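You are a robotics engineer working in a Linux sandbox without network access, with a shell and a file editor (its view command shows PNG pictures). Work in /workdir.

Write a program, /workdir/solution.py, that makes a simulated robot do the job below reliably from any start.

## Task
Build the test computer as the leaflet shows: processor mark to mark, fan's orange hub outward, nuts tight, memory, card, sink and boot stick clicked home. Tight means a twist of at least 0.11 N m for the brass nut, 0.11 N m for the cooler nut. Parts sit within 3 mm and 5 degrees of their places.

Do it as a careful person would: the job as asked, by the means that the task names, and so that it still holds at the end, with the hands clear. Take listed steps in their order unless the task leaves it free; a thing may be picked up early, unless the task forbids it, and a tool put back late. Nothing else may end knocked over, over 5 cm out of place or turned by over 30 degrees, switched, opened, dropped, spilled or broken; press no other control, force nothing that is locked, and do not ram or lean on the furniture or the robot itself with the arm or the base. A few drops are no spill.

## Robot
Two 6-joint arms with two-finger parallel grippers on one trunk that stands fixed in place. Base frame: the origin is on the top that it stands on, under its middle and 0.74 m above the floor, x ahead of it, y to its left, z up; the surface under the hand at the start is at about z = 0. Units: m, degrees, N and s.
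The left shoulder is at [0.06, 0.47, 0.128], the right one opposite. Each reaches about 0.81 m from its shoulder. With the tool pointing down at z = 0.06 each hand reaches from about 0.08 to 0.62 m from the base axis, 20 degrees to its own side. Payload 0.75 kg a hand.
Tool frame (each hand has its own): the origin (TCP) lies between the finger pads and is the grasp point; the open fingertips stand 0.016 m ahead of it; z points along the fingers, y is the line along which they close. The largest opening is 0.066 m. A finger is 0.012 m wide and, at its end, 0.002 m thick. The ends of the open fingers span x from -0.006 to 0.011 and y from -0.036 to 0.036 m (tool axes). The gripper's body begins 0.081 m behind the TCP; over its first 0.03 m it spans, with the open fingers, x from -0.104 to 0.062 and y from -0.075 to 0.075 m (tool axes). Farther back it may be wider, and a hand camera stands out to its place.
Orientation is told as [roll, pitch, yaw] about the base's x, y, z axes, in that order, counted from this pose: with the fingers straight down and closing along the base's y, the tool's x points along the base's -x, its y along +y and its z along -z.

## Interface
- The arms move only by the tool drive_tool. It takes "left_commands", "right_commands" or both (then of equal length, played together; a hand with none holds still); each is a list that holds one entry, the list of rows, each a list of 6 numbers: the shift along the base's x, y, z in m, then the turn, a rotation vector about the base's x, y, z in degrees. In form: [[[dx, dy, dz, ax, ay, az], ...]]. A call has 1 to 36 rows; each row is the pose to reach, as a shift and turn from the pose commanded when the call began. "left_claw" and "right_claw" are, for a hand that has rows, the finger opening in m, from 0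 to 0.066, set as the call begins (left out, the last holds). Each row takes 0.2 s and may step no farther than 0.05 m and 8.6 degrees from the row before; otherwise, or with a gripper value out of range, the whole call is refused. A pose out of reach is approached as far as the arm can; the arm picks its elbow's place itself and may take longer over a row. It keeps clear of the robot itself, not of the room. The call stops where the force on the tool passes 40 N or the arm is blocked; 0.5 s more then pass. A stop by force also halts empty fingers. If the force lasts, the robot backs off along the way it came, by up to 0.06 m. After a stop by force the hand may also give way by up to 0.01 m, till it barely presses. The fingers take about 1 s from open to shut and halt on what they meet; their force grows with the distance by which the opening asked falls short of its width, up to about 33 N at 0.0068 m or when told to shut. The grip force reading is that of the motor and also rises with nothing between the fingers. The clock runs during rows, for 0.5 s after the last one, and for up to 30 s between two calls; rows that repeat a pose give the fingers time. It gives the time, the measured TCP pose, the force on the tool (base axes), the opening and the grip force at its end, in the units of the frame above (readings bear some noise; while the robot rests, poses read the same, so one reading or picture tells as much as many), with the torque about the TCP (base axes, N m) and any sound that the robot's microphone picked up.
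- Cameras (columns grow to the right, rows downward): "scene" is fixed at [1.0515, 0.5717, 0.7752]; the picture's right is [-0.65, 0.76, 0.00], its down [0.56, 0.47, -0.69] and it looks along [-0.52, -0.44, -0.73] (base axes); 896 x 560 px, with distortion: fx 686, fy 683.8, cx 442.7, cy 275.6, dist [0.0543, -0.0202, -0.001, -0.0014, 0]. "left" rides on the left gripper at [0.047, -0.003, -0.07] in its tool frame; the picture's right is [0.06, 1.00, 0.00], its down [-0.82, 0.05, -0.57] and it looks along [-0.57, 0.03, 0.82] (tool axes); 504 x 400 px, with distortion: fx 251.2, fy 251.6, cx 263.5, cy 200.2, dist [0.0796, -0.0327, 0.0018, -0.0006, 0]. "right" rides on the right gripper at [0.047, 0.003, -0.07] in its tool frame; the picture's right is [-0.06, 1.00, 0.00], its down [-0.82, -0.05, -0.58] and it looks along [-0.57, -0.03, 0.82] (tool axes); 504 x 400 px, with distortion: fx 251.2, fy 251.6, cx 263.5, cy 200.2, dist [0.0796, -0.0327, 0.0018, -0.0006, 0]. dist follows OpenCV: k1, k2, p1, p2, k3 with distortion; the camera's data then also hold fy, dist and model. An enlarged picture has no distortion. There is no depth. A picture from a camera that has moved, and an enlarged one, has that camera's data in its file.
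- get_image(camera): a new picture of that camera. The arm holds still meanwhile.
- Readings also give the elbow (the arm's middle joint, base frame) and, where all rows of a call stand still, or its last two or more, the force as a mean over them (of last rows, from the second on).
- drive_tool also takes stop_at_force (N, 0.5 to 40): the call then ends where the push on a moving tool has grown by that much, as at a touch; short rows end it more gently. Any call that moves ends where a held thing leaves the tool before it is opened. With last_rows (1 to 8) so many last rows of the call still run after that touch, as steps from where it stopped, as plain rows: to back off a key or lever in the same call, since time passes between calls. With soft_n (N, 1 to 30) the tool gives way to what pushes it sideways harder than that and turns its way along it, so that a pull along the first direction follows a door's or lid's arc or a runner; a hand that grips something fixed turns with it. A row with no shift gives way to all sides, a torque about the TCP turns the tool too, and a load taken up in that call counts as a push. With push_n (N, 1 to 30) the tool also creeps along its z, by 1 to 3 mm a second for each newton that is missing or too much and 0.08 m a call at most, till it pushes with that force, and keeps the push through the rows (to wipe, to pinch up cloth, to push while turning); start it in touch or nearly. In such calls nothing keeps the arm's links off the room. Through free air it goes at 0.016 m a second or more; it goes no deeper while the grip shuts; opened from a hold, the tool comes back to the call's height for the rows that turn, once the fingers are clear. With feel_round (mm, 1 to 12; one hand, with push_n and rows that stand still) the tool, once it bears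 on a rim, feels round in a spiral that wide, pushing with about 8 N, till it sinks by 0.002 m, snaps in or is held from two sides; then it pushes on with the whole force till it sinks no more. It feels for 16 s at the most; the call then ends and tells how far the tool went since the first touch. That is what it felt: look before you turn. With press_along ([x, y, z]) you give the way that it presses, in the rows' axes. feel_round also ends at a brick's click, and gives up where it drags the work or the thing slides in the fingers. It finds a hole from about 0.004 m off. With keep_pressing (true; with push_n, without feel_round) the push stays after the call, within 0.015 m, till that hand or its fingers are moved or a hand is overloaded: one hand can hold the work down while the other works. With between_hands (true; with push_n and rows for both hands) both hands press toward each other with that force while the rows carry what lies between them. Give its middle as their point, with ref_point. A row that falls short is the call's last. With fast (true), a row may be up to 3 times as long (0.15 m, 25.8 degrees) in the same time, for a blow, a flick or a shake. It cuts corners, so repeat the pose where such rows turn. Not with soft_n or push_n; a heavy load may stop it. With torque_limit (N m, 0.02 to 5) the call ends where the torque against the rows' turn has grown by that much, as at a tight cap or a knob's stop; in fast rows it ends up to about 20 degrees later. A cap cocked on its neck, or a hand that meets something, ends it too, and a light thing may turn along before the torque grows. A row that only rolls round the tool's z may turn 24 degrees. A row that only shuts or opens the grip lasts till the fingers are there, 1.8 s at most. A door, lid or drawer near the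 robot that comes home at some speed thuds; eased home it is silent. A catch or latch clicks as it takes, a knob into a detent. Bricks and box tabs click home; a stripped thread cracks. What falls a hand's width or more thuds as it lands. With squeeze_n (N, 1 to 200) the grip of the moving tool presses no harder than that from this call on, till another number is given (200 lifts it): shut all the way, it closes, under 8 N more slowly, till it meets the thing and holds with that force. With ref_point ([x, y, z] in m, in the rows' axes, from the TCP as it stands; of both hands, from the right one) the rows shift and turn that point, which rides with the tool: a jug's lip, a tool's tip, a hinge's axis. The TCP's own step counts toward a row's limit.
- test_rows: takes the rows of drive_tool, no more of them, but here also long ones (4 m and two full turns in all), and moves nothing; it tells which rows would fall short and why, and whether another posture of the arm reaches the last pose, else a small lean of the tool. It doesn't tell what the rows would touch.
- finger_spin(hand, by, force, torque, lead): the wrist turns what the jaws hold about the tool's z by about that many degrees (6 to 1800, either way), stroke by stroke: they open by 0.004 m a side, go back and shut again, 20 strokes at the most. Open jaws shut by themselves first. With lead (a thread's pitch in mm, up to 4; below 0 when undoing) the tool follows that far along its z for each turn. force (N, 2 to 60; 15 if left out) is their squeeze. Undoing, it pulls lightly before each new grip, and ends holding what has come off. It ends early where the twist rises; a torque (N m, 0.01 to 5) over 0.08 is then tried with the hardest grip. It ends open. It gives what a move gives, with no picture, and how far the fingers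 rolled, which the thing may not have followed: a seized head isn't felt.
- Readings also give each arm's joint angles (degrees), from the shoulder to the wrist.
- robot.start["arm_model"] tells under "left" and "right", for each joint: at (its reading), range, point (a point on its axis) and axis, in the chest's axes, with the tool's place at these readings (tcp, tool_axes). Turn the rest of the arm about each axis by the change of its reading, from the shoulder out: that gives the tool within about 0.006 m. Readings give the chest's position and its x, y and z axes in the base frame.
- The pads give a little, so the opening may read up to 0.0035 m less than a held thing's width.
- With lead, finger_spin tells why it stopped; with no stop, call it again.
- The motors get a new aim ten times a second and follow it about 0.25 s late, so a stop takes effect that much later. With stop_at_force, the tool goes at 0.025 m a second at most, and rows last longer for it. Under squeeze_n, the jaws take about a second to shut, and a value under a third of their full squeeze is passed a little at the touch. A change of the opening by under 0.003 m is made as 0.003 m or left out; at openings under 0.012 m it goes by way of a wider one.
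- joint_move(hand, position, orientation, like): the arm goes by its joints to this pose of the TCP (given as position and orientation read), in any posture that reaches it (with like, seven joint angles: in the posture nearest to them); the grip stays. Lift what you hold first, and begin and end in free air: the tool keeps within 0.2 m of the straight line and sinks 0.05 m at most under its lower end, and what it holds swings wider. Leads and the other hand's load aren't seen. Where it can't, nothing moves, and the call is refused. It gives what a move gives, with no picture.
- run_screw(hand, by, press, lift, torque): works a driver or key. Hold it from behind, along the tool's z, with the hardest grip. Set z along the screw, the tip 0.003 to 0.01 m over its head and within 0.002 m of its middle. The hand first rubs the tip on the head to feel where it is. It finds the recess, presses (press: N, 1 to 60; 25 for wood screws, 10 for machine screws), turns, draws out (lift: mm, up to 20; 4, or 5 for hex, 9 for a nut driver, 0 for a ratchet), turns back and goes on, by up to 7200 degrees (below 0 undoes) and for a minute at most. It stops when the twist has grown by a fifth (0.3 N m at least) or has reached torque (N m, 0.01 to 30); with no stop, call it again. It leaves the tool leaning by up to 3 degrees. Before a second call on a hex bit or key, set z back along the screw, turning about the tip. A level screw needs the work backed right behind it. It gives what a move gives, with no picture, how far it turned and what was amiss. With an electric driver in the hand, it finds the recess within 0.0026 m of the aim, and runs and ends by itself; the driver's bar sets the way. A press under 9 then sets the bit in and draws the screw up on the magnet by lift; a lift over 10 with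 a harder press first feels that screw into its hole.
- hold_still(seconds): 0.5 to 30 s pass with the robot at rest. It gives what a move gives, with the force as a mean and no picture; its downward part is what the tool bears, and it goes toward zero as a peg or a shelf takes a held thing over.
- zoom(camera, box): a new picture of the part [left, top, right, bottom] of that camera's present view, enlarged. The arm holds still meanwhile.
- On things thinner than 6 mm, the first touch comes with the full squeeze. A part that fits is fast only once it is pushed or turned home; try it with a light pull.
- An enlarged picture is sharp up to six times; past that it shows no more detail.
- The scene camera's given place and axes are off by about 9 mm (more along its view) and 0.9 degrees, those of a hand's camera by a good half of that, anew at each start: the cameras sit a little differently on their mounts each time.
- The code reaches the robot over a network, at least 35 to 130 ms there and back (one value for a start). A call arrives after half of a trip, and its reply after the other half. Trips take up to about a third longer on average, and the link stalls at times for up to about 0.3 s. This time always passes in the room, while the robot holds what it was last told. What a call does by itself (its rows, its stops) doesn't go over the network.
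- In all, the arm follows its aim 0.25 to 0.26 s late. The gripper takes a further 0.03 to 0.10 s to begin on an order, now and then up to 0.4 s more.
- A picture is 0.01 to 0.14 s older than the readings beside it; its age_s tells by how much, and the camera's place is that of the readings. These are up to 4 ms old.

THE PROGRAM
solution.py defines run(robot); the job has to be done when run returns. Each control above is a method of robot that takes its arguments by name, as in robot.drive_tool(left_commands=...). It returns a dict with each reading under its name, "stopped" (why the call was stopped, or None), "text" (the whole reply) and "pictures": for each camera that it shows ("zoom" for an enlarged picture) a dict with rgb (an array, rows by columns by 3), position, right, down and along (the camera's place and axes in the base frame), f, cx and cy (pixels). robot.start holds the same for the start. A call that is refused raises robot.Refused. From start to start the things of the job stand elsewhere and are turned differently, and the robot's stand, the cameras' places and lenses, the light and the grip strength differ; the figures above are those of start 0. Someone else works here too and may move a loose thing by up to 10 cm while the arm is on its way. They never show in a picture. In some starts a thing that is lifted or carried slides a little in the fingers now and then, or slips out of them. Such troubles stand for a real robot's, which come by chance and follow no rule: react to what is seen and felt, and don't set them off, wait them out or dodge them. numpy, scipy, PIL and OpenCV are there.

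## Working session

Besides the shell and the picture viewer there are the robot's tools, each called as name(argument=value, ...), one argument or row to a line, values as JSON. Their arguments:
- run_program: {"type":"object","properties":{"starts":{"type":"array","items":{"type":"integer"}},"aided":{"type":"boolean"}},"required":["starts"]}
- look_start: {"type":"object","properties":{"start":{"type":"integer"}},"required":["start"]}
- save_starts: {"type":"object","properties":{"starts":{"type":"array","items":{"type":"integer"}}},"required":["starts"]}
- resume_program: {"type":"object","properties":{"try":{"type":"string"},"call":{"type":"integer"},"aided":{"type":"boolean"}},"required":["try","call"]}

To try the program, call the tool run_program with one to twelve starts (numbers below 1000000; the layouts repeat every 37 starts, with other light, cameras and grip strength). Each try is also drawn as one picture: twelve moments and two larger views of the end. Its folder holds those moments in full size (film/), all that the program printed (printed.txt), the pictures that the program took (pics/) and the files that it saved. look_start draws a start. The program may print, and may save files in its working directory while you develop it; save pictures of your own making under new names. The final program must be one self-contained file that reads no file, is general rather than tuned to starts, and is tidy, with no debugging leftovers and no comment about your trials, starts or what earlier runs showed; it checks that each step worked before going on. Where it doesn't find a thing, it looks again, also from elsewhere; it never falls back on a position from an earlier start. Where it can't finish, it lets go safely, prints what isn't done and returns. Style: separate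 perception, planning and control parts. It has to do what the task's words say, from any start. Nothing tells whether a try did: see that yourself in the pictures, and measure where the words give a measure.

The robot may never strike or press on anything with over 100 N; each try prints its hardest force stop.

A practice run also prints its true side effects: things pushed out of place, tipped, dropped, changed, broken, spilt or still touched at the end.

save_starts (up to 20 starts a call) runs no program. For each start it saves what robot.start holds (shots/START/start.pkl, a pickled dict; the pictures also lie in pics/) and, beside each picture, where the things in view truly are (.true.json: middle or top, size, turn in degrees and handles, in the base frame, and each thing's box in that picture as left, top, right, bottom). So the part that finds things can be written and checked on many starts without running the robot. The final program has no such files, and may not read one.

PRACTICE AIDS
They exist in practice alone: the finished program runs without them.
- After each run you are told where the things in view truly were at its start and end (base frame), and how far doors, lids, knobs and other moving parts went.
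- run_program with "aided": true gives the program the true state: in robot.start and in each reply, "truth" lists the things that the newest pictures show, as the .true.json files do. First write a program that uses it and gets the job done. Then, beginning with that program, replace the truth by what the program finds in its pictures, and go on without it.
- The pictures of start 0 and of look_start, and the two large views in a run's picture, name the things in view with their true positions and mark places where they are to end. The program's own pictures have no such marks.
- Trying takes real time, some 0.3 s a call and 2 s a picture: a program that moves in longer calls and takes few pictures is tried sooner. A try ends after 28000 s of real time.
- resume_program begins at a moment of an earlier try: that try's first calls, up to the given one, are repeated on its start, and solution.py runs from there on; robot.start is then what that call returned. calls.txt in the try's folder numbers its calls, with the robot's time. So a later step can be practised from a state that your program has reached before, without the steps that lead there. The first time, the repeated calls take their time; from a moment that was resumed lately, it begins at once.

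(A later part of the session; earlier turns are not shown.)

```bash
cd /workdir; sed -i 's/#|guess|haul|SURVEY|stroke |travel/#|guess|haul|stroke |travel|stops so far|^.{8,12} (lower|push|at grasp|sight) /' lg; cat lg; grep -E 'guess video|video card: |#.*video|SURVEY' runs/015_start51/log.txt | head -30 | cut -c1-200; grep -E 'guess video|#.*video|SURVEY' runs/015_start38/log.txt | head -12 | cut -c1-250; ./lg 015_start51 | tail -12
```

```text
#!/bin/bash
# lg RUN [pattern-from] [n]: filtered log
grep -v -E '#|guess|haul|stroke |travel|stops so far|^.{8,12} (lower|push|at grasp|sight) ' runs/$1/log.txt | sed -e 's/np.True_/T/g; s/np.False_/F/g; s/  */ /g' | cut -c1-170
[12 10]    #10 scene video card: NO s=0.21 n=649 z=1.6 [-1.5  0.2  0.3] [-0.1 -0.8  0. ]
[28 42] guess video card [ 221. -487.  112.] 0.82 46 1.17 1.17
[28 42] guess video card [ 220. -442.    1.] 0.7 50 0.47 0.47
[29 42]    #26 right video card: ok s=0.78 n=54 z=0.5 [-1.7 -0.  -0.1] [0. 0. 0.]
[78 130] SURVEY [('brass nut', array([144.5, 259.1,   3.8,   0.1,   0.1,  -2.4])), ('brass nut', array([145.4, 221.6,   4. ,   0.1,   0.1,   0.5])), ('brass nut', array([ 78.7, 506.5,   0. ,  -0.1,  -
video card: no room for the hand
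[143 247] guess video card [ 221. -489.  111.] 0.49 202 0.31 0.31
[145 256] guess video card [ 249. -474.  114.] 0.77 206 0.42 0.42
[146 256]    #85 right video card: ok s=0.77 n=208 z=0.8 [-0.9  2.8  0.4] [0.2 0.3 0. ]
[153 279] guess video card [ 198. -493.  108.] 0.52 191 0.93 0.93
[154 279]    #93 right video card: NO s=0.45 n=171 z=0.3 [ 0.  -0.4 -0.9] [ 0.8 -0.4  0.3]
[156 289] guess video card [-152. -397.   30.] 0.76 364 2.05 2.05
[156 289] guess video card [-264. -409.   32.] 0.62 360 2.14 2.14
[156 289] guess video card [-151. -419.   -0.] 0.48 505 1.54 1.54
[156 289] guess video card [-196. -296.  100.] 0.45 149 1.12 1.12
[156 289] guess video card [-245. -417.   27.] 0.49 176 0.53 0.53
[156 289] guess video card [-215. -424.   37.] 0.5 312 1.19 1.19
[157 289]    #95 scene video card: ok s=0.77 n=389 z=0.8 [0.6 1.4 0.8] [ 0.1 -0.   0.1]
[164 361]    #103 right video card: ok s=0.48 n=330 z=0.9 [ 1.  -0.9 -1.4] [0.7 0.  0.4]
video card: the video card doesn't stand
[184 424] guess video card [-239. -306.   -6.] 0.71 17 0.0 0.0
[184 424] guess video card [-258. -296.   97.] 0.61 165 0.32 0.32
[184 424] guess video card [-187. -351.    2.] 0.46 149 0.54 0.54
[184 424] guess video card [-150. -272.   79.] 0.62 333 0.64 0.64
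[184 424] guess video card [-150. -271.   80.] 0.61 333 0.64 0.64
[185 424]    #112 scene video card: ok s=0.59 n=362 z=0.3 [-0.3 -0.3 -0.2] [ 0.1 -0.2 -0.5]
video card: no free way for the right arm
[193 490] guess video card [-238. -301.   -7.] 0.71 25 0.0 0.0
[193 490] guess video card [-257. -293.  100.] 0.67 166 0.43 0.43
[193 490] guess video card [-189. -346.    8.] 0.57 162 0.54 0.54
[12 11]    #10 scene video card: NO s=0.19 n=646 z=1.3 [-0.7 -0.9  0.5] [ 0.4 -0.3  0.2]
[29 46] guess video card [ 222. -490.  113.] 0.8 40 0.58 0.58
[30 46]    #27 right video card: ok s=0.76 n=53 z=0.6 [-2.4 -0.  -0.1] [0. 0. 0.]
[68 106] SURVEY [('brass nut', array([ 77.9, 297.6,   3.6,   0.1,   0.1,  -1.2])), ('brass nut', array([143.8, 259.9,   3.7,   0.2,   0.2,  -1. ])), ('brass nut', array([146.7, 292.8,   3.5,   0.2,   0.2,  -1.1])), ('cooler nut', array([143.5, 333.9,
[135 188] guess video card [ 131. -565.  120.] 0.53 314 0.65 0.65
[136 188]    #81 scene video card: ok s=0.57 n=311 z=0.2 [ 0.1  0.9 -0.2] [-0.1 -0.1 -0.1]
[145 222] guess video card [ 227. -530.  110.] 0.65 157 0.33 0.33
[146 222]    #90 right video card: ok s=0.66 n=158 z=0.3 [-0.5 -0.1  0.7] [ 0.5 -0.4  0.1]
[159 269] guess video card [-226. -349.   28.] 0.5 381 1.47 1.47
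[159 269] guess video card [-233. -350.   -7.] 0.45 511 0.81 0.81
[159 269] guess video card [-112. -327.   50.] 0.73 345 1.46 1.46
[159 269] guess video card [-184. -249.   30.] 0.45 250 1.27 1.27
[225 619] locate video card 11 1 0.75 0.34 3 [-150.6 -272. 79.9 68.8 -69.9 -69.9]
[225 619] ROUTE video card [('r', 3, 8), ('r', 3, 8), ('r', 14, 90), ('r', 4, 0)] False
[233 664] grip video card 30.5 30.8 33.2
[237 665] taken [ 0.2 1.11 -7.4 ] 30.5 [ 0.1 -0. -2.9 -0.7 -1.1 0.2]
[251 682] ROUTE video card [('r', 13, 90), ('r', 4, 0)] False
video card: the video card isn't where it was
[255 693] TROUBLE Missing("the video card isn't where it was")
[266 742] locate video card 10 0 0.76 -0.05 3 [ -25.8 -304.6 77.4 72.6 1.7 -1.8]
[274 782] locate video card 10 9 0.3 -0.45 1 [ -32.7 -331.4 71.9 66.2 4.1 -5.3]
[275 806] TIME UP
time up
[275 806] RSS 449 cpu 601.22
```

```bash
cd /workdir; cat src/c_vision.py | sed -n 255,521p
```

```text
    @property
    def change(self):
        return motion(self.step, self.centre)


def edge_scores(view, edges, steps, centre, blur):
    """For each trial step: the summed strength of the picture's edges under the moved outline."""
    turns = Rotation.from_rotvec(steps[:, 3:]).as_matrix()
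    to_camera = view.pose[:3, :3].T
    origin = (centre + steps[:, :3] - view.pose[:3, 3]) @ to_camera.T
    local = (to_camera @ turns).astype(np.float32) @ (edges.points - centre).T.astype(np.float32)
    local += origin[:, :, None]
    scale = view.f / np.maximum(local[:, 2], NEAR)
    u, v = local[:, 0] * scale + np.float32(view.centre[0]), local[:, 1] * scale + np.float32(view.centre[1])
    normals = image_normals(view, edges.points, edges.tangents)[1].astype(np.float32)
    across, down = (cv2.remap(image, u.astype(np.float32), v.astype(np.float32), cv2.INTER_LINEAR)
                    for image in view.gradients(blur))
    changes = across * normals[:, :1] + down * normals[:, 1:]
    lengthwise = np.abs(across * normals[:, 1:] - down * normals[:, :1]).sum(axis=2).T
    strength = np.maximum(edge_strength(changes.transpose(1, 0, 2), edges.steps.astype(np.float32)) - 0.3 * lengthwise, 0)
    return (strength / (strength + 0.25)).sum(axis=0)


def search(view, edges, centre, prior, random, tries=1200, keep=30):
    """The likeliest steps within the prior, found by narrowing a cloud of trial steps on ever sharper pictures."""
    if len(edges.points) < 6:
        return np.zeros((1, 6))
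    rows = motion_rows(view, edges.points, image_normals(view, edges.points, edges.tangents)[1], centre)
    root = np.linalg.cholesky(prior)
    sizes, axes = np.linalg.eigh((rows @ root).T @ (rows @ root) / len(rows))
    pixels, basis = np.sqrt(np.maximum(sizes, 1e-9)), root @ axes
    if pixels.max() < 1.0:
        return np.zeros((1, 6))
    blur = max(1.0, np.round(np.prod(np.sort(np.maximum(pixels, 1))[-3:]) ** (1 / 3) / 3))
    cloud = random.normal(size=(2 * tries, 6)) * np.where(pixels > blur / 2, 1.15, 0.3)
    cloud[0] = 0
    for _ in range(12):
        scores = edge_scores(view, edges, cloud @ basis.T, centre, blur) / len(rows)
        best = cloud[np.argsort(-(scores - 0.002 * (cloud ** 2).sum(axis=1)))]
        best = distinct(best[:8 * keep], pixels, 0.8 * blur)[:keep]
        if blur <= 1 and len(cloud) < tries:
            break
        jitter = np.minimum(0.6 * blur / pixels, 0.5)
        blur = max(1.0, np.floor(blur / 1.4))
        parents = best[(random.random(tries // 2) ** 2 * len(best)).astype(int)]
        cloud = np.concatenate([best, parents + random.normal(size=parents.shape) * jitter])
    return distinct(best, pixels, 4)[:3] @ basis.T


def distinct(ranked, scales, distance):
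    """The ranked points without those that lie close to a better one."""
    close = np.linalg.norm((ranked[:, None] - ranked[None]) * scales, axis=2) < distance
    kept = []
    for index in range(len(ranked)):
        if not close[index, kept].any():
            kept.append(index)
    return ranked[kept]


def polish(view, trace, centre, prior, step, reaches=(4, 3, 3, 2, 2)):
    """Least squares of the distances between the model's edges and the picture's, under the prior."""
    firmness = np.linalg.inv(prior)
    for stage, reach in enumerate(reaches):
        if stage in (0, 2):
            drawn = motion(step, centre)
            edges = trace(drawn, 3, 450)
            if len(edges.points) < 6:
                return Fit(np.zeros(6), centre, np.zeros((6, 6)), 0.0, 0, 0.0)
        change = motion(step, centre) @ inverse(drawn)
        points = carry(change, edges.points)
        pixels, normals, _ = image_normals(view, points, edges.tangents @ change[:3, :3].T)
        offsets, strength = nearby_edges(view, pixels, normals, edges.steps, int(reach) + 1, 0.8)
        strength = strength / (strength + 0.12) * (strength > 0.025)
        pick = np.arange(len(points)), (strength * np.exp(-2 * (offsets / reach) ** 2)).argmax(axis=1)
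        miss = offsets[pick]
        weight = strength[pick] / (1 + (miss / (0.25 * reach)) ** 2) ** 2 / (0.4 * reach) ** 2
        rows = motion_rows(view, points, normals, centre + step[:3])
        information = rows.T @ (rows * weight[:, None])
        step = step + np.linalg.solve(information + firmness, rows.T @ (weight * miss) - firmness @ step)
    support = (np.minimum(strength[pick] / 0.4, 1) * np.exp(-0.5 * (miss / 0.8) ** 2)).mean()
    return Fit(step, centre, information, support, len(points), np.sqrt(step @ firmness @ step))


def best_fit(fits):
    most = max(found.count for found in fits) + 1
    return max(fits, key=lambda found: found.support * (found.count / most) ** 0.3 - 0.004 * found.surprise ** 2)


def fit(view, trace, centre, prior, effort=1):
    """The rigid correction that makes a traced outline agree best with the view; more effort for wide priors."""
    random = np.random.default_rng(0)
    edges = trace(at(), 5, 260)
    steps = [step for _ in range(effort) for step in search(view, edges, centre, prior, random)]
    best = best_fit([polish(view, trace, centre, prior, step) for step in steps])
    if effort > 1:
        steps = search(view, trace(best.change, 5, 260), centre + best.step[:3], prior / 9, random)
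        best = best_fit([best] + [polish(view, trace, centre, prior, best.step + step) for step in steps])
    return best


def fit_in_all(sights, shape, place, prior):
    """Fit a shape in several views in turn, twice over. Tells its pose, the doubt left and a last fit from each view."""
    def fit_in(sight, doubt, effort):
        centre = carry(place, (shape.low + shape.high) / 2)
        return fit(sight.view, tracer(sight.view, [(shape, place)], sight.bodies), centre, doubt + spread(0.7, 0.3), effort)

    for doubt, effort in ((prior, 2), (prior / 4, 1)):
        for sight in sights:
            found = fit_in(sight, doubt, effort)
            if found.count >= 25 and found.support > 0.35:
                place = found.change @ place
                doubt = np.linalg.inv(np.linalg.inv(doubt) + np.linalg.solve(np.eye(6) + found.information @ spread(1, 1.5),
                                                                             found.information))
    return place, doubt, [fit_in(sight, spread(0.3, 0.3), 1) for sight in sights]


def likeness(tones, expected, light, hue):
    """The log-likelihood of tones where others are expected, with some scatter in lightness and in hue. Shadows darken."""
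    miss = tones - expected
    level = miss.mean(axis=-1)
    tint = ((miss - level[..., None]) ** 2).sum(axis=-1)
    level = level / (light + 0.07 * (level < 0))
    return -8 * np.log1p(level ** 2 / 15) - 3 * np.log1p(tint / hue ** 2 / 4) - np.log(light * hue ** 2)


class Clues:
    """What a view shows beyond the bodies that are known to be in it."""
    STEP = 3

    def __init__(self, view, bodies):
        self.view, self.bodies, self._favours = view, bodies, {}
        self.tones = view.tones(1.0)[::self.STEP, ::self.STEP]
        size = self.tones.shape[:2]
        self.pixels = np.indices(size)[::-1].reshape(2, -1).T * float(self.STEP)
        hits = cast(view, self.pixels, bodies)
        met = np.isfinite(hits.depth)
        misses = self.tones.reshape(-1, 3) - tone(hits.shaded())
        self.balance = np.median(misses[met], axis=0) if met.any() else np.zeros(3)
        model = np.c_[tone(hits.shaded()) + self.balance, np.full((len(met), 2), (0.4, 0.12))]
        surfaces = np.unique(hits.colour @ [1, 256, 65536] + 0.5 * (hits.normal[:, 2] > 0.7), return_inverse=True)[1]
        for surface in np.flatnonzero(np.bincount(surfaces) > 300):
            chosen = surfaces == surface
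            usual = np.median(misses[chosen], axis=0)
            rest = misses[chosen] - usual
            model[chosen, :3] += usual - self.balance
            model[chosen, 3] = 0.05 + 1.5 * np.median(np.abs(rest.mean(axis=1)))
            model[chosen, 4] = 0.035 + 1.5 * np.median(rest.std(axis=1))
        model = model.reshape(*size, 5).astype(np.float32)
        shifted = (np.roll(model, way, (0, 1)) for way in ((0, 0), (1, 0), (-1, 0), (0, 1), (0, -1)))
        self.known = np.max([likeness(self.tones, each[..., :3], each[..., 3], each[..., 4]) for each in shifted], axis=0)
        self.known[~met.reshape(size)] = 4
        self.depth = hits.depth.reshape(size)

    def explain(self, body):
        """Count one more body as known."""
        depth = cast(self.view, self.pixels, [body]).depth.reshape(self.depth.shape)
        self.known[depth < self.depth] = np.inf
        self.depth, self._favours = np.minimum(self.depth, depth), {}

    def suits(self, tones, colours):
        expected = tone(0.88 * np.asarray(colours))
        return likeness(tones, expected + self.balance, 0.33, 0.045 + 0.4 * expected.std(axis=-1))

    def favour(self, colour):
        """How much better each pixel suits a colour, with or without glare, than what is known to be there."""
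        if colour not in self._favours:
            glaring = 0.25 * np.array(colour) + 200 if colour in SHINY else np.array(colour) + 35
            suits = np.maximum(self.suits(self.tones, colour), self.suits(self.tones, glaring) - 0.5)
            self._favours[colour] = np.clip(suits - self.known, -2.5, 2.5)
        return self._favours[colour]

    def _cells(self, pixels):
        column, row = np.moveaxis(np.round(np.clip(pixels, 0, self.view.size - self.STEP) / self.STEP).astype(int), -1, 0)
        return row, column

    def stirred(self, shape, points, width):
        """Whether something of a shape's colours shows within a width round each of some points."""
        pixels, depth = self.view.project(points)
        favour = np.max([self.favour(colour) for colour in set(map(tuple, shape.colours))], axis=0)
        sums = cv2.integral((favour > 0.5).astype(np.uint8))
        reach = (0.5 * width * self.view.f / np.maximum(depth, 0.05))[:, None]
        (top, left), (bottom, right) = self._cells(pixels - reach), self._cells(pixels + reach)
        shown = sums[bottom, right] - sums[top, right] - sums[bottom, left] + sums[top, left]
        return (depth > NEAR) & (shown > 0.12 * (2 * reach[:, 0] / self.STEP) ** 2)

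    def contest(self, shape, places):
        """How well each of some poses of a shape suits the view, summed over the pixels where their colours differ."""
        hits = [cast(self.view, self.pixels, [(shape, place)]) for place in places]
        colours = np.array([hit.colour for hit in hits])
        telling = np.all([hit.depth < self.depth.ravel() for hit in hits], axis=0) & (np.ptp(colours, axis=0).max(axis=1) > 50)
        suits = self.suits(self.tones.reshape(-1, 3)[telling], colours[:, telling])
        return np.clip(suits - suits.mean(axis=0), -1, 1).sum(axis=1), telling.sum()

    def score(self, shape, axes, positions):
        """How well the view bears out a shape with these axes at each of some positions, and nothing like it round it."""
        points, normals, owners = shape.patches
        facing = np.maximum(unit(self.view.pose[:3, 3] - positions) @ (normals @ axes.T).T, 0)
        shown = facing.max(axis=0) > 0.1
        pixels, depth = self.view.project(positions[:, None] + points[shown] @ axes.T)
        cells = self._cells(pixels)
        weights = facing[:, shown] * (self.view.inside(pixels) & (depth > NEAR) & (depth < self.depth[cells] + 4 * MM))
        colours, which = np.unique(shape.colours[owners[shown]], axis=0, return_inverse=True)
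        favours = np.array([self.favour(tuple(colour)) for colour in colours])
        scores = (favours[(which.ravel(), *cells)] * weights).sum(axis=1) / np.sqrt(weights.sum(axis=1) * facing.sum(axis=1) + 1e-6)
        good = np.flatnonzero(scores > 0.2)
        if len(good):
            ways = np.array([rot(Z * turn)[0, :2] for turn in np.arange(0, 360, 22.5) * DEG])
            rim = np.take_along_axis(pixels[good], (pixels[good] @ ways.T).argmax(axis=1)[..., None], axis=1)
            ring = rim + ways * (2 * self.STEP + 0.08 * np.ptp(rim, axis=1).max(axis=1))[:, None, None]
            scores[good] -= np.maximum(favours.max(axis=0)[self._cells(ring)], 0).mean(axis=1) * np.minimum(scores[good] / 2, 1)
        return scores


class Relief:
    """The height of some bodies over the table."""
    CELL = 2 * MM

    def __init__(self, bodies, low, high):
        self.low = low
        self.heights = np.zeros(((high - low) / self.CELL).astype(int)[::-1] + 1, np.float32)
        solids = [carry(place, solid.corners * MM) for shape, place in bodies for solid in shape.solids]
        for corners in sorted(solids, key=lambda corners: corners[:, 2].max()):
            plan = cv2.convexHull(np.round((corners[:, :2] - low) / self.CELL).astype(np.int32))
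            cv2.fillConvexPoly(self.heights, plan, float(corners[:, 2].max()))

    def under(self, points):
        cells = np.clip(np.round((points[..., :2] - self.low) / self.CELL), 0, np.array(self.heights.shape[::-1]) - 1).astype(int)
        return self.heights[cells[..., 1], cells[..., 0]]


def resting(relief, shape, axes, spots, tilts):
    """How a shape comes to rest over each of some spots: for each tilt, its axes, its positions and whether they are uneven."""
    middle = (shape.low + shape.high) / 2
    points = np.concatenate([shape.patches[0], shape.skin[::len(shape.skin) // 60 + 1]]) - middle
    turned = [rot(tilt) @ axes for tilt in tilts]
    levels, uneven = [], []
    for each in turned:
        offsets = points @ each.T
        grounds = relief.under(spots[:, None] + 0.85 * offsets[:, :2])
        levels.append((grounds - offsets[:, 2]).max(axis=1))
        uneven.append(np.ptp(grounds, axis=1) > 2 * MM)
    lowest = np.argmin(np.array(levels) + 0.004 * np.linalg.norm(tilts, axis=1)[:, None], axis=0)
    for index in np.unique(np.r_[0, lowest]):
        chosen = (lowest == index) | (index == 0)
        yield turned[index], np.c_[spots, levels[index]][chosen] - turned[index] @ middle, uneven[index][chosen]


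def likely_places(clues, relief, shape, attitudes, tilts, spots, count):
    """The poses that the clues bear out best, among those of a shape resting at some spots in some attitudes."""
    middle, size = (shape.low + shape.high) / 2, np.linalg.norm(shape.high - shape.low)
    spots = spots[clues.stirred(shape, np.c_[spots, relief.under(spots) + 0.25 * size], 0.5 * size)]
    found = []
    for attitude in attitudes if len(spots) else ():
        for axes, positions, uneven in resting(relief, shape, attitude, spots, tilts):
            scores = clues.score(shape, axes, positions) - 0.4 * uneven - 9 * (positions[:, 2] > 0.15)
            found += [(scores[index], pose(axes, positions[index])) for index in np.argsort(-scores)[:20 * count]
                      if scores[index] > 0.4]
    found.sort(key=lambda entry: -entry[0])
    kept = []
    for _, place in found:
        if len(kept) == count:
            break
        if all(np.linalg.norm(carry(place, middle) - carry(other, middle)) > 0.3 * size
               or np.trace(place[:3, :3].T @ other[:3, :3]) < 2.6 for other in kept):
            kept.append(place)
    return kept
```

```bash
cd /workdir; for n in 40 42; do echo "=== $n"; ./lg 015_start$n | cut -c1-150 | sed -n '/===== 0/,$p' | grep -v -E 'grip|taken|enter|meet|passed|twins' | head -48; done
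```

```text
=== 40
[52 78] ===== 0 main board
[52 78] ROUTE main board [('r', 2, 15), ('r', 2, 15)] False
[59 96] at grasp 0.65 False [ 0.11 -0.3 -0.49] [ 0.3 0. -0.6]
[76 111] REVIEW main board [T, T] True 0.0 -0.05 [ 0.1 0.2 -0.2 0. 0.1 -0.1]
[76 111] ===== 3 coin cell
[76 111] ROUTE coin cell [('l', 2, 15), ('l', 2, 90), ('r', 2, 90), ('r', 3, 30)] True
[87 130] DROP coin cell [147.6 412.2 38.6 0. -0.6 -0.3]
coin cell: it slipped out of the left hand
[89 133] TROUBLE Dropped('it slipped out of the left hand')
[103 160] locate coin cell 4 0 0.64 -0.27 3 [149. 412.7 3.5 -0.7 -6.5 -0.1]
[121 196] locate coin cell 1 0 0.48 -1.0 0 [ -81.5 -392. 16.4 -3.2 -137.2 1.9]
coin cell: the coin cell isn't found
[191 342] TROUBLE Missing("the coin cell isn't found")
[204 372] locate coin cell 4 1 0.59 -0.36 3 [150.3 413.4 4.5 -0.3 -8.5 0.4]
[223 410] locate coin cell 1 0 0.29 -0.17 1 [ -64.6 -399.6 18.4 2.1 -132.4 -0.7]
coin cell: the coin cell isn't found
[293 552] TROUBLE Missing("the coin cell isn't found")
[306 582] locate coin cell 4 1 0.56 -0.19 3 [149.9 413.2 3.9 0.8 -8.5 0.1]
[327 620] locate coin cell 1 0 0.32 -0.01 1 [ -66.3 -397.6 17. 0.7 -133.5 0. ]
coin cell: the coin cell isn't found
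[397 756] TROUBLE Missing("the coin cell isn't found")
[410 785] locate coin cell 4 1 0.58 -0.36 3 [150.4 413.7 4.5 0.7 -8.6 0.4]
[417 805] TIME UP
time up
[417 805] RSS 334 cpu 353.15
=== 42
[54 75] ===== 0 main board
[54 75] ROUTE main board [('r', 2, 15), ('r', 2, 15)] False
[62 91] at grasp 1.81 False [-0.65 0. -1.67] [-6.68 -0.71 6.32]
[68 97] sight [0 1 1 1] [-1.5 -0.7 19.3 -0.4 0.5 0.2]
[79 106] REVIEW main board [T, T] True 0.0 -0.46 [-0.4 -0.2 -0.7 -0. 0.1 -0.1]
[79 106] ===== 7 tower cooler
[79 106] ROUTE tower cooler [('l', 2, 30), ('l', 3, 30), ('r', 2, 23), ('r', 2, 23)] False
[101 138] ROUTE tower cooler [('r', 2, 22), ('r', 2, 23)] False
[129 174] REVIEW tower cooler [T, T] True 0.0 0.65 [ 0.3 1.4 0.6 0. -0. 0. ]
[129 174] ===== 10 fan
[130 174] ROUTE fan [('l', 3, 45), ('l', 4, 45), ('r', 2, 23), ('r', 2, 23)] False
fan: no free way for the left arm
[131 182] TROUBLE Trouble('no free way for the left arm')
[140 204] locate fan 19 3 0.81 1.77 3 [-242.2 277.2 0.2 -0.1 0.2 33.8]
[141 204] ROUTE fan [('l', 3, 45), ('l', 4, 45), ('r', 2, 22), ('r', 2, 23)] False
[154 250] DROP fan [-243.3 232.4 70.2 15.1 49.3 -138.3]
fan: it slipped out of the left hand
[156 252] TROUBLE Dropped('it slipped out of the left hand')
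fan: no free way for the left arm
[158 253] TROUBLE Trouble('no free way for the left arm')
[160 257] TEXT left hand out of reach, approached as far as the arm can: row 2 (row 2: joint 5 at its end (1 is at the shoulder); short by 0.014 m and
[170 285] locate fan 19 13 0.8 1.64 3 [-165.7 259.7 8.1 -3. -10.6 30. ]
[171 285] ROUTE fan [('l', 10, 18), ('l', 4, 8), ('r', 2, 22), ('r', 2, 23)] False
[183 332] STOPPED stopped in row 5 (left hand): the held thing left the tool; the commanded pose is now the measured one
[183 332] TEXT stopped in row 5 (left hand): the held thing left the tool; the commanded pose is now the measured one
fan: it slipped out of the left hand
[183 332] TROUBLE Dropped('it slipped out of the left hand')
[194 358] locate fan 22 4 0.81 1.89 3 [-242.3 269.8 11.8 48.5 94.6 94.2]
[194 358] SWING left 6.99 [-242.3 269.8 11.8 48.5 94.6 94.2] [-259. 257.8 -0.7 -0.3 0.1 125.4] [-0.58 -0.41 -0.71] [-0.58 -0.41 -0.71]
[203 400] swung [0.13 0.64 0.91] [-2.51 1.39 0.4 ] 0.0
[213 415] locate fan 20 10 0.77 1.5 3 [-247.9 266. 11.4 48.2 94.4 94.3]
[213 415] SWING left 15.41 [-247.9 266. 11.4 48.2 94.4 94.3] [-166.3 324.8 79.1 82.3 159.6 -0.3] [ 0.67 0.48 -0.57] [ 0.67 0.48 -0.57]
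[221 465] swung [-0.01 0.87 -0.18] [-0.6 1.4 2.2] 0.0
[231 478] locate fan 14 11 0.19 0.77 0 [-188.2 318.1 79.3 78.2 151.5 -18.4]
fan: the fan doesn't stand
[231 478] TROUBLE Missing("the fan doesn't stand")
[241 535] locate fan 27 0 0.81 1.7 3 [-177.2 316.1 12.1 82.3 -42.9 -42.4]
[241 535] SWING left 6.98 [-177.2 316.1 12.1 82.3 -42.9 -42.4] [-259.5 258.3 79.6 159.7 -82.7 0.5] [-0.58 -0.41 -0.71] [-0.58 -0.41 -0.71]
[247 576] swung [ 0.03 -0.46 -0.2 ] [-3.02 2.88 0.81] 0.0
[257 590] locate fan 23 13 0.77 1.48 3 [-248.4 266. 11.5 48.2 94.2 94.4]
[257 590] SWING left 15.29 [-248.4 266. 11.5 48.2 94.2 94.4] [-166.7 324.7 79.3 82.4 159.7 -0.3] [ 0.67 0.47 -0.57] [ 0.67 0.47 -0.57]
[264 640] swung [-1.23 0.39 0.45] [0.39 2.4 1.4 ] 0.0
[274 652] locate fan 21 16 0.79 1.64 3 [-178.2 315.8 12. 82.4 -42.7 -42.5]
[274 652] SWING left 6.98 [-178.2 315.8 12. 82.4 -42.7 -42.5] [-260.3 257.8 79.4 159.9 -82.5 0.2] [-0.58 -0.41 -0.71] [-0.58 -0.41 -0.71]
[280 699] swung [0.27 0.06 0.22] [ 6.02 -3.16 -1.01] 0.0
[290 713] locate fan 26 13 0.78 1.67 3 [-248.6 265.2 11.4 47.9 94.6 94.6]
[290 713] SWING left 15.39 [-248.6 265.2 11.4 47.9 94.6 94.6] [-167.4 324.5 79.1 81.7 160. -0.3] [ 0.66 0.48 -0.57] [ 0.66 0.48 -0.57]
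[298 763] swung [-0.53 -0.69 0.41] [0.19 2.5 2.4 ] 0.0
```

```bash
cd /workdir; for n in 46 47 49; do echo "=== $n"; ./lg 015_start$n | cut -c1-150 | sed -n '/===== 0/,$p' | grep -v -E 'grip|taken|meet|passed|twins' | head -60; done
```

```text
=== 46
[48 67] ===== 0 main board
[48 67] ROUTE main board [('r', 2, 15), ('r', 2, 15)] False
[55 84] at grasp 0.57 False [ 0.23 -0.39 0.11] [-0.31 0.59 -0.1 ]
[61 91] sight [0 1 1 1] [-2.6 -0.9 23.1 -0.4 0.1 -0. ]
[66 95] sight [0 1 1 1] [ 0.5 -0.2 12.5 -0. -0.4 0.1]
[69 98] enter 0 0.74
[70 99] lower 4.0 2 [0. 0.] 0.0 [ 0.4 1.5 5.2 -0.1 -0.4 0.1] [-4.49 -5.79 0.9 ]
[77 104] REVIEW main board [T, T] True 0.0 0.52 [ 0.1 0.5 0.4 -0. -0. -0.3]
[77 104] ===== 5 processor
[78 104] ROUTE processor [('l', 3, 7), ('l', 2, 7), ('r', 3, 30), ('r', 3, 30)] False
[91 133] DROP processor [ 83.8 234.7 45.3 -0. 0.9 0.3]
processor: it slipped out of the left hand
[93 136] TROUBLE Dropped('it slipped out of the left hand')
[110 173] locate processor 4 1 0.73 -0.05 3 [ 83.6 235.8 12.3 0.2 0.3 -0.2]
[126 220] locate processor 4 2 0.78 0.0 3 [ 84.1 236.1 13.6 -0. 0. -0.1]
processor: the processor isn't found
[196 456] TROUBLE Missing("the processor isn't found")
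[205 484] locate processor 4 1 0.79 0.0 3 [ 84. 236. 13.5 0.1 0.2 -0.2]
[227 542] locate processor 4 2 0.78 -0.02 3 [ 83.9 236. 13.6 -0. -0. -0.1]
processor: the processor isn't found
[297 760] TROUBLE Missing("the processor isn't found")
[314 800] TIME UP
time up
[314 800] RSS 291 cpu 371.56
=== 47
[29 37] ===== 0 main board
[29 37] ROUTE main board [('r', 1, 0), ('r', 1, 0)] False
[36 46] at grasp 0.75 False [-0.54 0.01 -0.52] [ 2.99 0.73 -2.9 ]
[42 52] sight [0 1 1 1] [-1.9 -0. 21. -0.2 0.1 -0.2]
[47 56] sight [0 1 1 1] [-0.8 -0.5 13.9 -0. 0.3 -0.1]
[50 59] enter 0 0.63
[51 60] lower 4.0 2 [0. 0.] 0.0 [-0.4 -0.2 1.7 0. 0.3 -0.1] [ 0.49 1. -1.4 ]
[52 60] lower -0.5 4 [0. 0.] 0.0 [-0.2 0.3 -0.4 0.1 0.2 -0. ] [-3.78 -2.53 3.1 ]
[57 64] REVIEW main board [T, T] True 0.0 -0.28 [-0.6 -0.3 -0.3 -0. 0. -0.1]
[57 64] ===== 7 tower cooler
[57 64] ROUTE tower cooler [('l', 2, 30), ('l', 3, 30), ('r', 1, 15), ('r', 1, 15)] False
[65 77] at grasp 0.77 False [-0.25 -0.48 -0.53] [ 1.1 -0.09 -2.4 ]
[69 81] DROP tower cooler [-91.7 377.4 32.5 0.1 0.2 -0.3]
tower cooler: it slipped out of the left hand
[71 83] TROUBLE Dropped('it slipped out of the left hand')
[81 114] locate tower cooler 4 0 0.69 0.2 3 [-88.5 376.9 8.4 8.5 -0.3 0. ]
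[95 178] locate tower cooler 4 1 0.73 0.16 3 [-88.5 376.9 8.5 8.5 -0.3 0. ]
[144 818] TIME UP
time up
[144 818] RSS 346 cpu 824.55
=== 49
[55 75] ===== 0 main board
[55 75] ROUTE main board [('r', 2, 15), ('r', 10, 15)] False
[60 84] at grasp 0.61 False [0.53 0.22 0.11] [-6.77 -1.9 1.29]
[66 91] sight [0 1 1 1] [-2.9 -0.8 13.2 -0.8 0.9 0.3]
[70 94] sight [0 1 1 1] [-0.5 -0.1 13.5 -0.1 0.5 -0. ]
[73 97] enter 0 0.99
[74 98] lower 4.0 2 [0. 0.] 0.0 [ 0.9 1.9 8.3 0.3 -0.2 -0.2] [ 8.43 11.62 4.31]
[75 99] lower 6.78 3 [1.2 0.08] 1.0 [ 1. 1. 8.4 0.2 -0.2 -0. ] [-6.4 -6.79 -4.21]
[83 105] REVIEW main board [T, T] True 0.0 -1.04 [-0. 0.6 -1.3 -0.1 0. -0. ]
[83 105] ===== 3 coin cell
[83 105] ROUTE coin cell [('l', 8, 5), ('l', 2, 90), ('r', 2, 90), ('r', 7, 45)] True
[119 155] enter 0 1.12
[126 160] REVIEW coin cell [T, T] True 0.0 -0.85 [ 0.2 -0.4 -0.9 0. 0.5 -0.1]
[126 160] ===== 4 chipset sink
[126 160] ROUTE chipset sink [('l', 8, 30), ('l', 10, 30)] False
[146 196] enter 0 2.24
[167 214] enter 1 0.81
[187 229] enter 2 0.5
[208 249] enter 3 1.28
[231 269] enter 4 0.82
[250 283] enter 5 0.49
chipset sink: the chipset sink doesn't go into its place
[252 287] TROUBLE Trouble("the chipset sink doesn't go into its place")
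[253 288] ROUTE chipset sink [('l', 0, 31), ('l', 8, 30)] False
[262 295] enter 0 6.13
[280 310] TEXT heard: snap
[283 313] ===== 5 processor
[286 316] ROUTE processor [('l', 2, 15), ('l', 4, 15), ('r', 6, 37), ('r', 4, 37)] False
[305 346] ROUTE processor [('r', 6, 37), ('r', 4, 37)] False
[328 373] enter 0 1.0
[347 389] enter 1 0.27
[368 406] enter 2 1.48
[390 425] enter 3 0.15
[410 440] enter 4 0.49
[432 460] enter 5 0.66
processor: the processor doesn't go into its place
[448 473] TROUBLE Trouble("the processor doesn't go into its place")
[449 474] ROUTE processor [('r', 0, 38), ('r', 4, 38)] False
[458 480] enter 0 0.37
[474 492] REVIEW processor [T, T] True 0.0 0.75 [0.5 0.3 0.6 0. 0.5 0.1]
[474 492] ===== 6 contact frame
[474 492] ROUTE contact frame [('l', 4, 15), ('l', 8, 15), ('r', 7, 38), ('r', 4, 38)] False
[486 545] STOPPED stopped in row 9 (left hand): the held thing left the tool; the commanded pose is now the measured one
[486 545] TEXT stopped in row 9 (left hand): the held thing left the tool; the commanded pose is now the measured one
contact frame: it slipped out of the left hand
[486 545] TROUBLE Dropped('it slipped out of the left hand')
[513 608] locate contact frame 2 0 0.69 2.0 3 [ -3.5 91.3 32. 47.1 -13.6 -29.8]
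[513 608] ROUTE contact frame [('l', 3, 12), ('l', 1, 48), ('r', 1, 48), ('r', 4, 30)] True
[530 650] REFUSED it found no way there; nothing moved
[531 652] REFUSED it found no way there; nothing moved
[546 669] enter 0 0.57
[557 679] STUCK [ 0.3 0.2 1.2 -0.1 0. 0.1]
[563 684] enter 0 1.47
[574 693] STUCK [ 0.1 -0.1 2. -0.1 -0.1 0. ]
[578 696] enter 0 0.51
[598 713] enter 1 0.54
[606 719] REVIEW contact frame [T, T] True 0.0 0.24 [ 0.1 -0.1 0.2 -0.1 -0. 0.2]
[606 719] ===== 11 memory stick
[607 719] ROUTE memory stick [('l', 3, 8), ('l', 2, 49), ('r', 2, 49), ('r', 5, 22)] True
[644 778] enter 0 1.48
```

```bash
cd /workdir; sed -i 's/\^.{8,12} (lower/^.[0-9]+ [0-9]+. (lower/' lg; sed -n '/===== 4/,/===== 5/p' runs/015_start49/log.txt | sed -e 's/np.True_/T/g; s/np.False_/F/g; s/  */ /g' | cut -c1-130 | awk 'NR<=62 || NR>=175'
```

```text
[126 160] ===== 4 chipset sink
[126 160] ROUTE chipset sink [('l', 8, 30), ('l', 10, 30)] False
[129 176] #69 left trays: ok s=0.54 n=425 z=1.3 [-0.2 0.8 -0.7] [ 0.1 -0.1 -0.1]
[129 176] #70 left chipset sink: ok s=0.84 n=637 z=3.1 [ 0.8 -1.2 0.1] [0.9 0. 0.1]
[134 181] at grasp 1.57 False [-1.14 -0.55 -0.84] [13.96 -5.25 -1.36]
[135 182] grip chipset sink 22.8 24.0 32.6
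[137 183] #71 left chipset sink: ok s=0.85 n=596 z=0.8 [-0.1 0.4 -0.3] [ 0.1 -0.3 0.6]
[137 183] taken [-2.9 0.96 -3.21] 22.8 [-1.1 0. 1. 0. -0.5 -0.6]
[139 191] #72 left main board: ok s=0.74 n=429 z=2.5 [ 1.1 -0.7 2.5] [-0.4 -0.1 0.2]
[139 191] #73 left chipset sink: ok s=0.92 n=584 z=0.4 [-0. 0. 0.1] [ 0.2 0. -0. ]
[140 191] #74 scene main board: ok s=0.73 n=591 z=0.7 [-0.2 0.2 -0.1] [-0. 0. -0.1]
[140 191] #75 scene chipset sink: ok s=0.91 n=457 z=1.2 [ 0.2 -0.2 -0. ] [ 0.1 -0. -0. ]
[140 191] sight [1 1 1 1] [-0.1 -0.6 15.8 0.4 -0.1 0.2]
[142 193] #76 left main board: ok s=0.73 n=424 z=2.0 [ 0. 0.1 -0.5] [-0. -0. -0.1]
[142 193] #77 left chipset sink: ok s=0.92 n=591 z=0.6 [0. 0. 0.1] [ 0.3 -0.1 -0. ]
[143 193] #78 scene main board: ok s=0.73 n=589 z=1.1 [-0.1 -0.1 -0.1] [-0. -0. 0.1]
[143 193] #79 scene chipset sink: ok s=0.91 n=457 z=0.4 [ 0. -0. 0.] [0. 0.1 0. ]
[143 193] sight [1 1 1 1] [ 0.2 -0.2 8.6 0.9 -0.1 -0.1]
[146 196] enter 0 2.24
[147 197] lower -1.0 2 [0. 0.] 0.0 [ 0.7 -2.1 3.6 -0.2 0.2 -0.3] [ 9.24 -5.6 4.93]
[148 198] lower 2.14 3 [1.2 0.07] 1.0 [ 1.7 -2. 3.6 -0.2 -0. 0.1] [ 9.07 -7.5 3.84]
[149 198] lower 2.13 3 [-1.2 -0.07] 1.0 [-0.3 -1.1 3.5 -0. 0.1 -0.4] [13.18 -7.86 0.55]
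[150 199] lower 2.0 3 [-1.2 -0.07] 2.5 [-0.9 -0.7 3.3 -0.1 0.4 -0.1] [ 6.71 -2.43 3.62]
[151 200] lower 1.82 3 [-0.07 1.2 ] 1.0 [0.3 0.5 0.9 0.1 0.1 0.2] [ 9.37 -7.8 2.74]
[152 201] lower -0.65 3 [-0.07 1.2 ] 2.5 [ 0.2 0.6 0.9 0.1 0. -0.1] [ 3.54 -3.66 0.81]
[153 202] lower -0.64 3 [ 0.07 -1.2 ] 1.0 [ 0.8 -0.4 1. -0.3 0. 0. ] [-9.9 8.4 4.26]
[154 203] lower -0.49 3 [ 0.07 -1.2 ] 2.5 [ 0.6 -1.9 0.8 -0.5 -0.1 0.1] [1.37 1.32 5.1 ]
[155 204] lower -0.73 3 [0.79 0.9 ] 1.0 [ 0.5 -1.7 0.8 -0.4 0. 0.2] [ 8.25 -6.21 4.03]
[156 204] lower -0.66 3 [0.79 0.9 ] 2.5 [ 0.5 -1.3 0.8 -0.2 0.1 0.4] [-2.89 -1.03 1.59]
[157 205] lower -0.73 3 [-0.79 -0.9 ] 1.0 [ 0.3 -1. 0.8 -0.2 0. 0.1] [-8.48 6.21 3.17]
[158 206] lower -0.72 3 [-0.79 -0.9 ] 2.5 [ 0. -1.5 0.8 -0.4 0. -0.1] [11.03 -4.08 4.54]
[159 207] lower -0.74 3 [-0.9 0.79] 1.0 [-0.8 -0.5 1. -0.1 0.2 -0.2] [-4.41 0.85 1.09]
[160 208] lower -0.54 3 [-0.9 0.79] 2.5 [-0.9 -0.4 0.9 -0.1 0.1 -0. ] [ 5.44 -5.04 3.82]
[161 209] lower -0.64 3 [ 0.9 -0.79] 1.0 [ 0.5 -1.4 1. -0.4 -0.3 0.2] [ 2.8 -1.47 4.51]
[163 209] #80 left main board: ok s=0.73 n=396 z=3.2 [-0.2 -0.9 -1.9] [-0. -0.1 -0. ]
[163 209] #81 left chipset sink: ok s=0.90 n=580 z=0.6 [0.1 0.1 0.2] [-0.4 -0. -0.2]
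[164 209] #82 scene main board: ok s=0.73 n=592 z=2.4 [ 0.2 -0.9 -0.1] [-0. -0. 0.1]
[164 209] #83 scene chipset sink: ok s=0.87 n=474 z=2.4 [-0.2 -0.3 0.2] [ 0.2 0. -0. ]
[164 209] sight [1 1 1 1] [-0.5 0.4 8.8 -0.4 -0.1 0.3]
[167 214] enter 1 0.81
[168 215] lower -1.0 2 [0. 0.] 0.0 [ 0.9 -0.8 2.7 -0.7 -0.2 0.1] [ 3.88 -0.15 8.11]
[169 215] lower 1.24 3 [1.6 0.1] 1.0 [ 0.9 -0.7 2.9 -0.7 -0.2 0.2] [-6.67 5.34 6.27]
[170 216] lower 1.35 3 [1.6 0.1] 2.5 [ 0.9 -0.7 2.8 -0.7 -0.1 0.2] [ 1.09 -1.28 8.8 ]
[171 217] lower 1.32 3 [-1.6 -0.1] 1.0 [ 0.4 -1. 2.9 -0.4 -0.3 0.3] [13.77 -7.85 3.25]
[172 218] lower 1.4 3 [-1.6 -0.1] 2.5 [-1.3 0.1 3. -0.2 -0. 0.1] [-0.21 0.5 0.5 ]
[173 219] lower 1.52 3 [-0.1 1.6] 1.0 [-1.1 0.2 3. -0.2 0. -0.1] [-11.28 6.29 4.76]
[174 220] lower 1.51 3 [-0.1 1.6] 2.5 [-0.6 0.3 2.8 -0.2 0. 0. ] [-0.1 -1.79 5.9 ]
[175 220] lower 1.3 3 [ 0.1 -1.6] 1.0 [ 0.8 -1. 2.9 -0.3 -0.3 0.4] [-1.36 4.29 6.59]
[176 221] lower 1.41 3 [ 0.1 -1.6] 2.5 [ 0.8 -1.1 2.9 -0.6 -0.2 0.2] [-9.91 9.1 4.86]
[177 222] lower 1.4 3 [1.06 1.2 ] 1.0 [-0.1 1.1 3.5 0.2 0.1 0.1] [-12.36 5.97 -1.84]
[178 223] lower 2.01 3 [1.06 1.2 ] 2.5 [ 0.9 1.1 3. 0.2 -0.1 0.3] [ 2.73 -3.97 3.61]
[179 224] lower 1.48 3 [-1.06 -1.2 ] 1.0 [ 0.8 0.3 2.6 -0.4 -0.1 0. ] [-3.26 4.07 6.09]
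[180 225] lower 1.05 3 [-1.06 -1.2 ] 2.5 [ 0.7 0.2 2.5 -0.1 -0.1 0.3] [10.11 -2.29 3.43]
[181 226] lower 0.97 3 [-1.2 1.06] 1.0 [-0.5 0.9 2.8 -0.2 0.1 -0.3] [ 2.82 -2.47 2.41]
[182 226] lower 1.27 3 [-1.2 1.06] 2.5 [-0.6 1. 2.8 -0.2 0.1 -0.3] [ 9.25 -5.7 4.33]
[183 227] lower 1.27 3 [ 1.2 -1.06] 1.0 [ 0.8 -0.5 2.5 -0.5 -0.1 0.2] [-11.41 8.69 5.96]
[184 228] lower 1.03 3 [ 1.2 -1.06] 2.5 [ 1. -1. 2.6 -0.6 -0.1 0.2] [-16.55 12.74 6.23]
[186 229] #84 left main board: ok s=0.75 n=406 z=1.7 [-1. 0.4 -0.4] [-0. 0. 0.2]
[186 229] #85 left chipset sink: ok s=0.89 n=614 z=0.3 [ 0. 0.1 -0. ] [ 0. 0. -0.2]
[187 229] #86 scene main board: ok s=0.73 n=586 z=1.7 [-0.4 0.4 -0.1] [-0. -0. 0.1]
[187 229] #87 scene chipset sink: ok s=0.59 n=455 z=2.5 [0. 0.5 0. ] [-0.1 -0.1 0.1]
[187 229] sight [1 1 1 1] [ 0.2 0.3 6.1 -0.3 0.2 -0.5]
```

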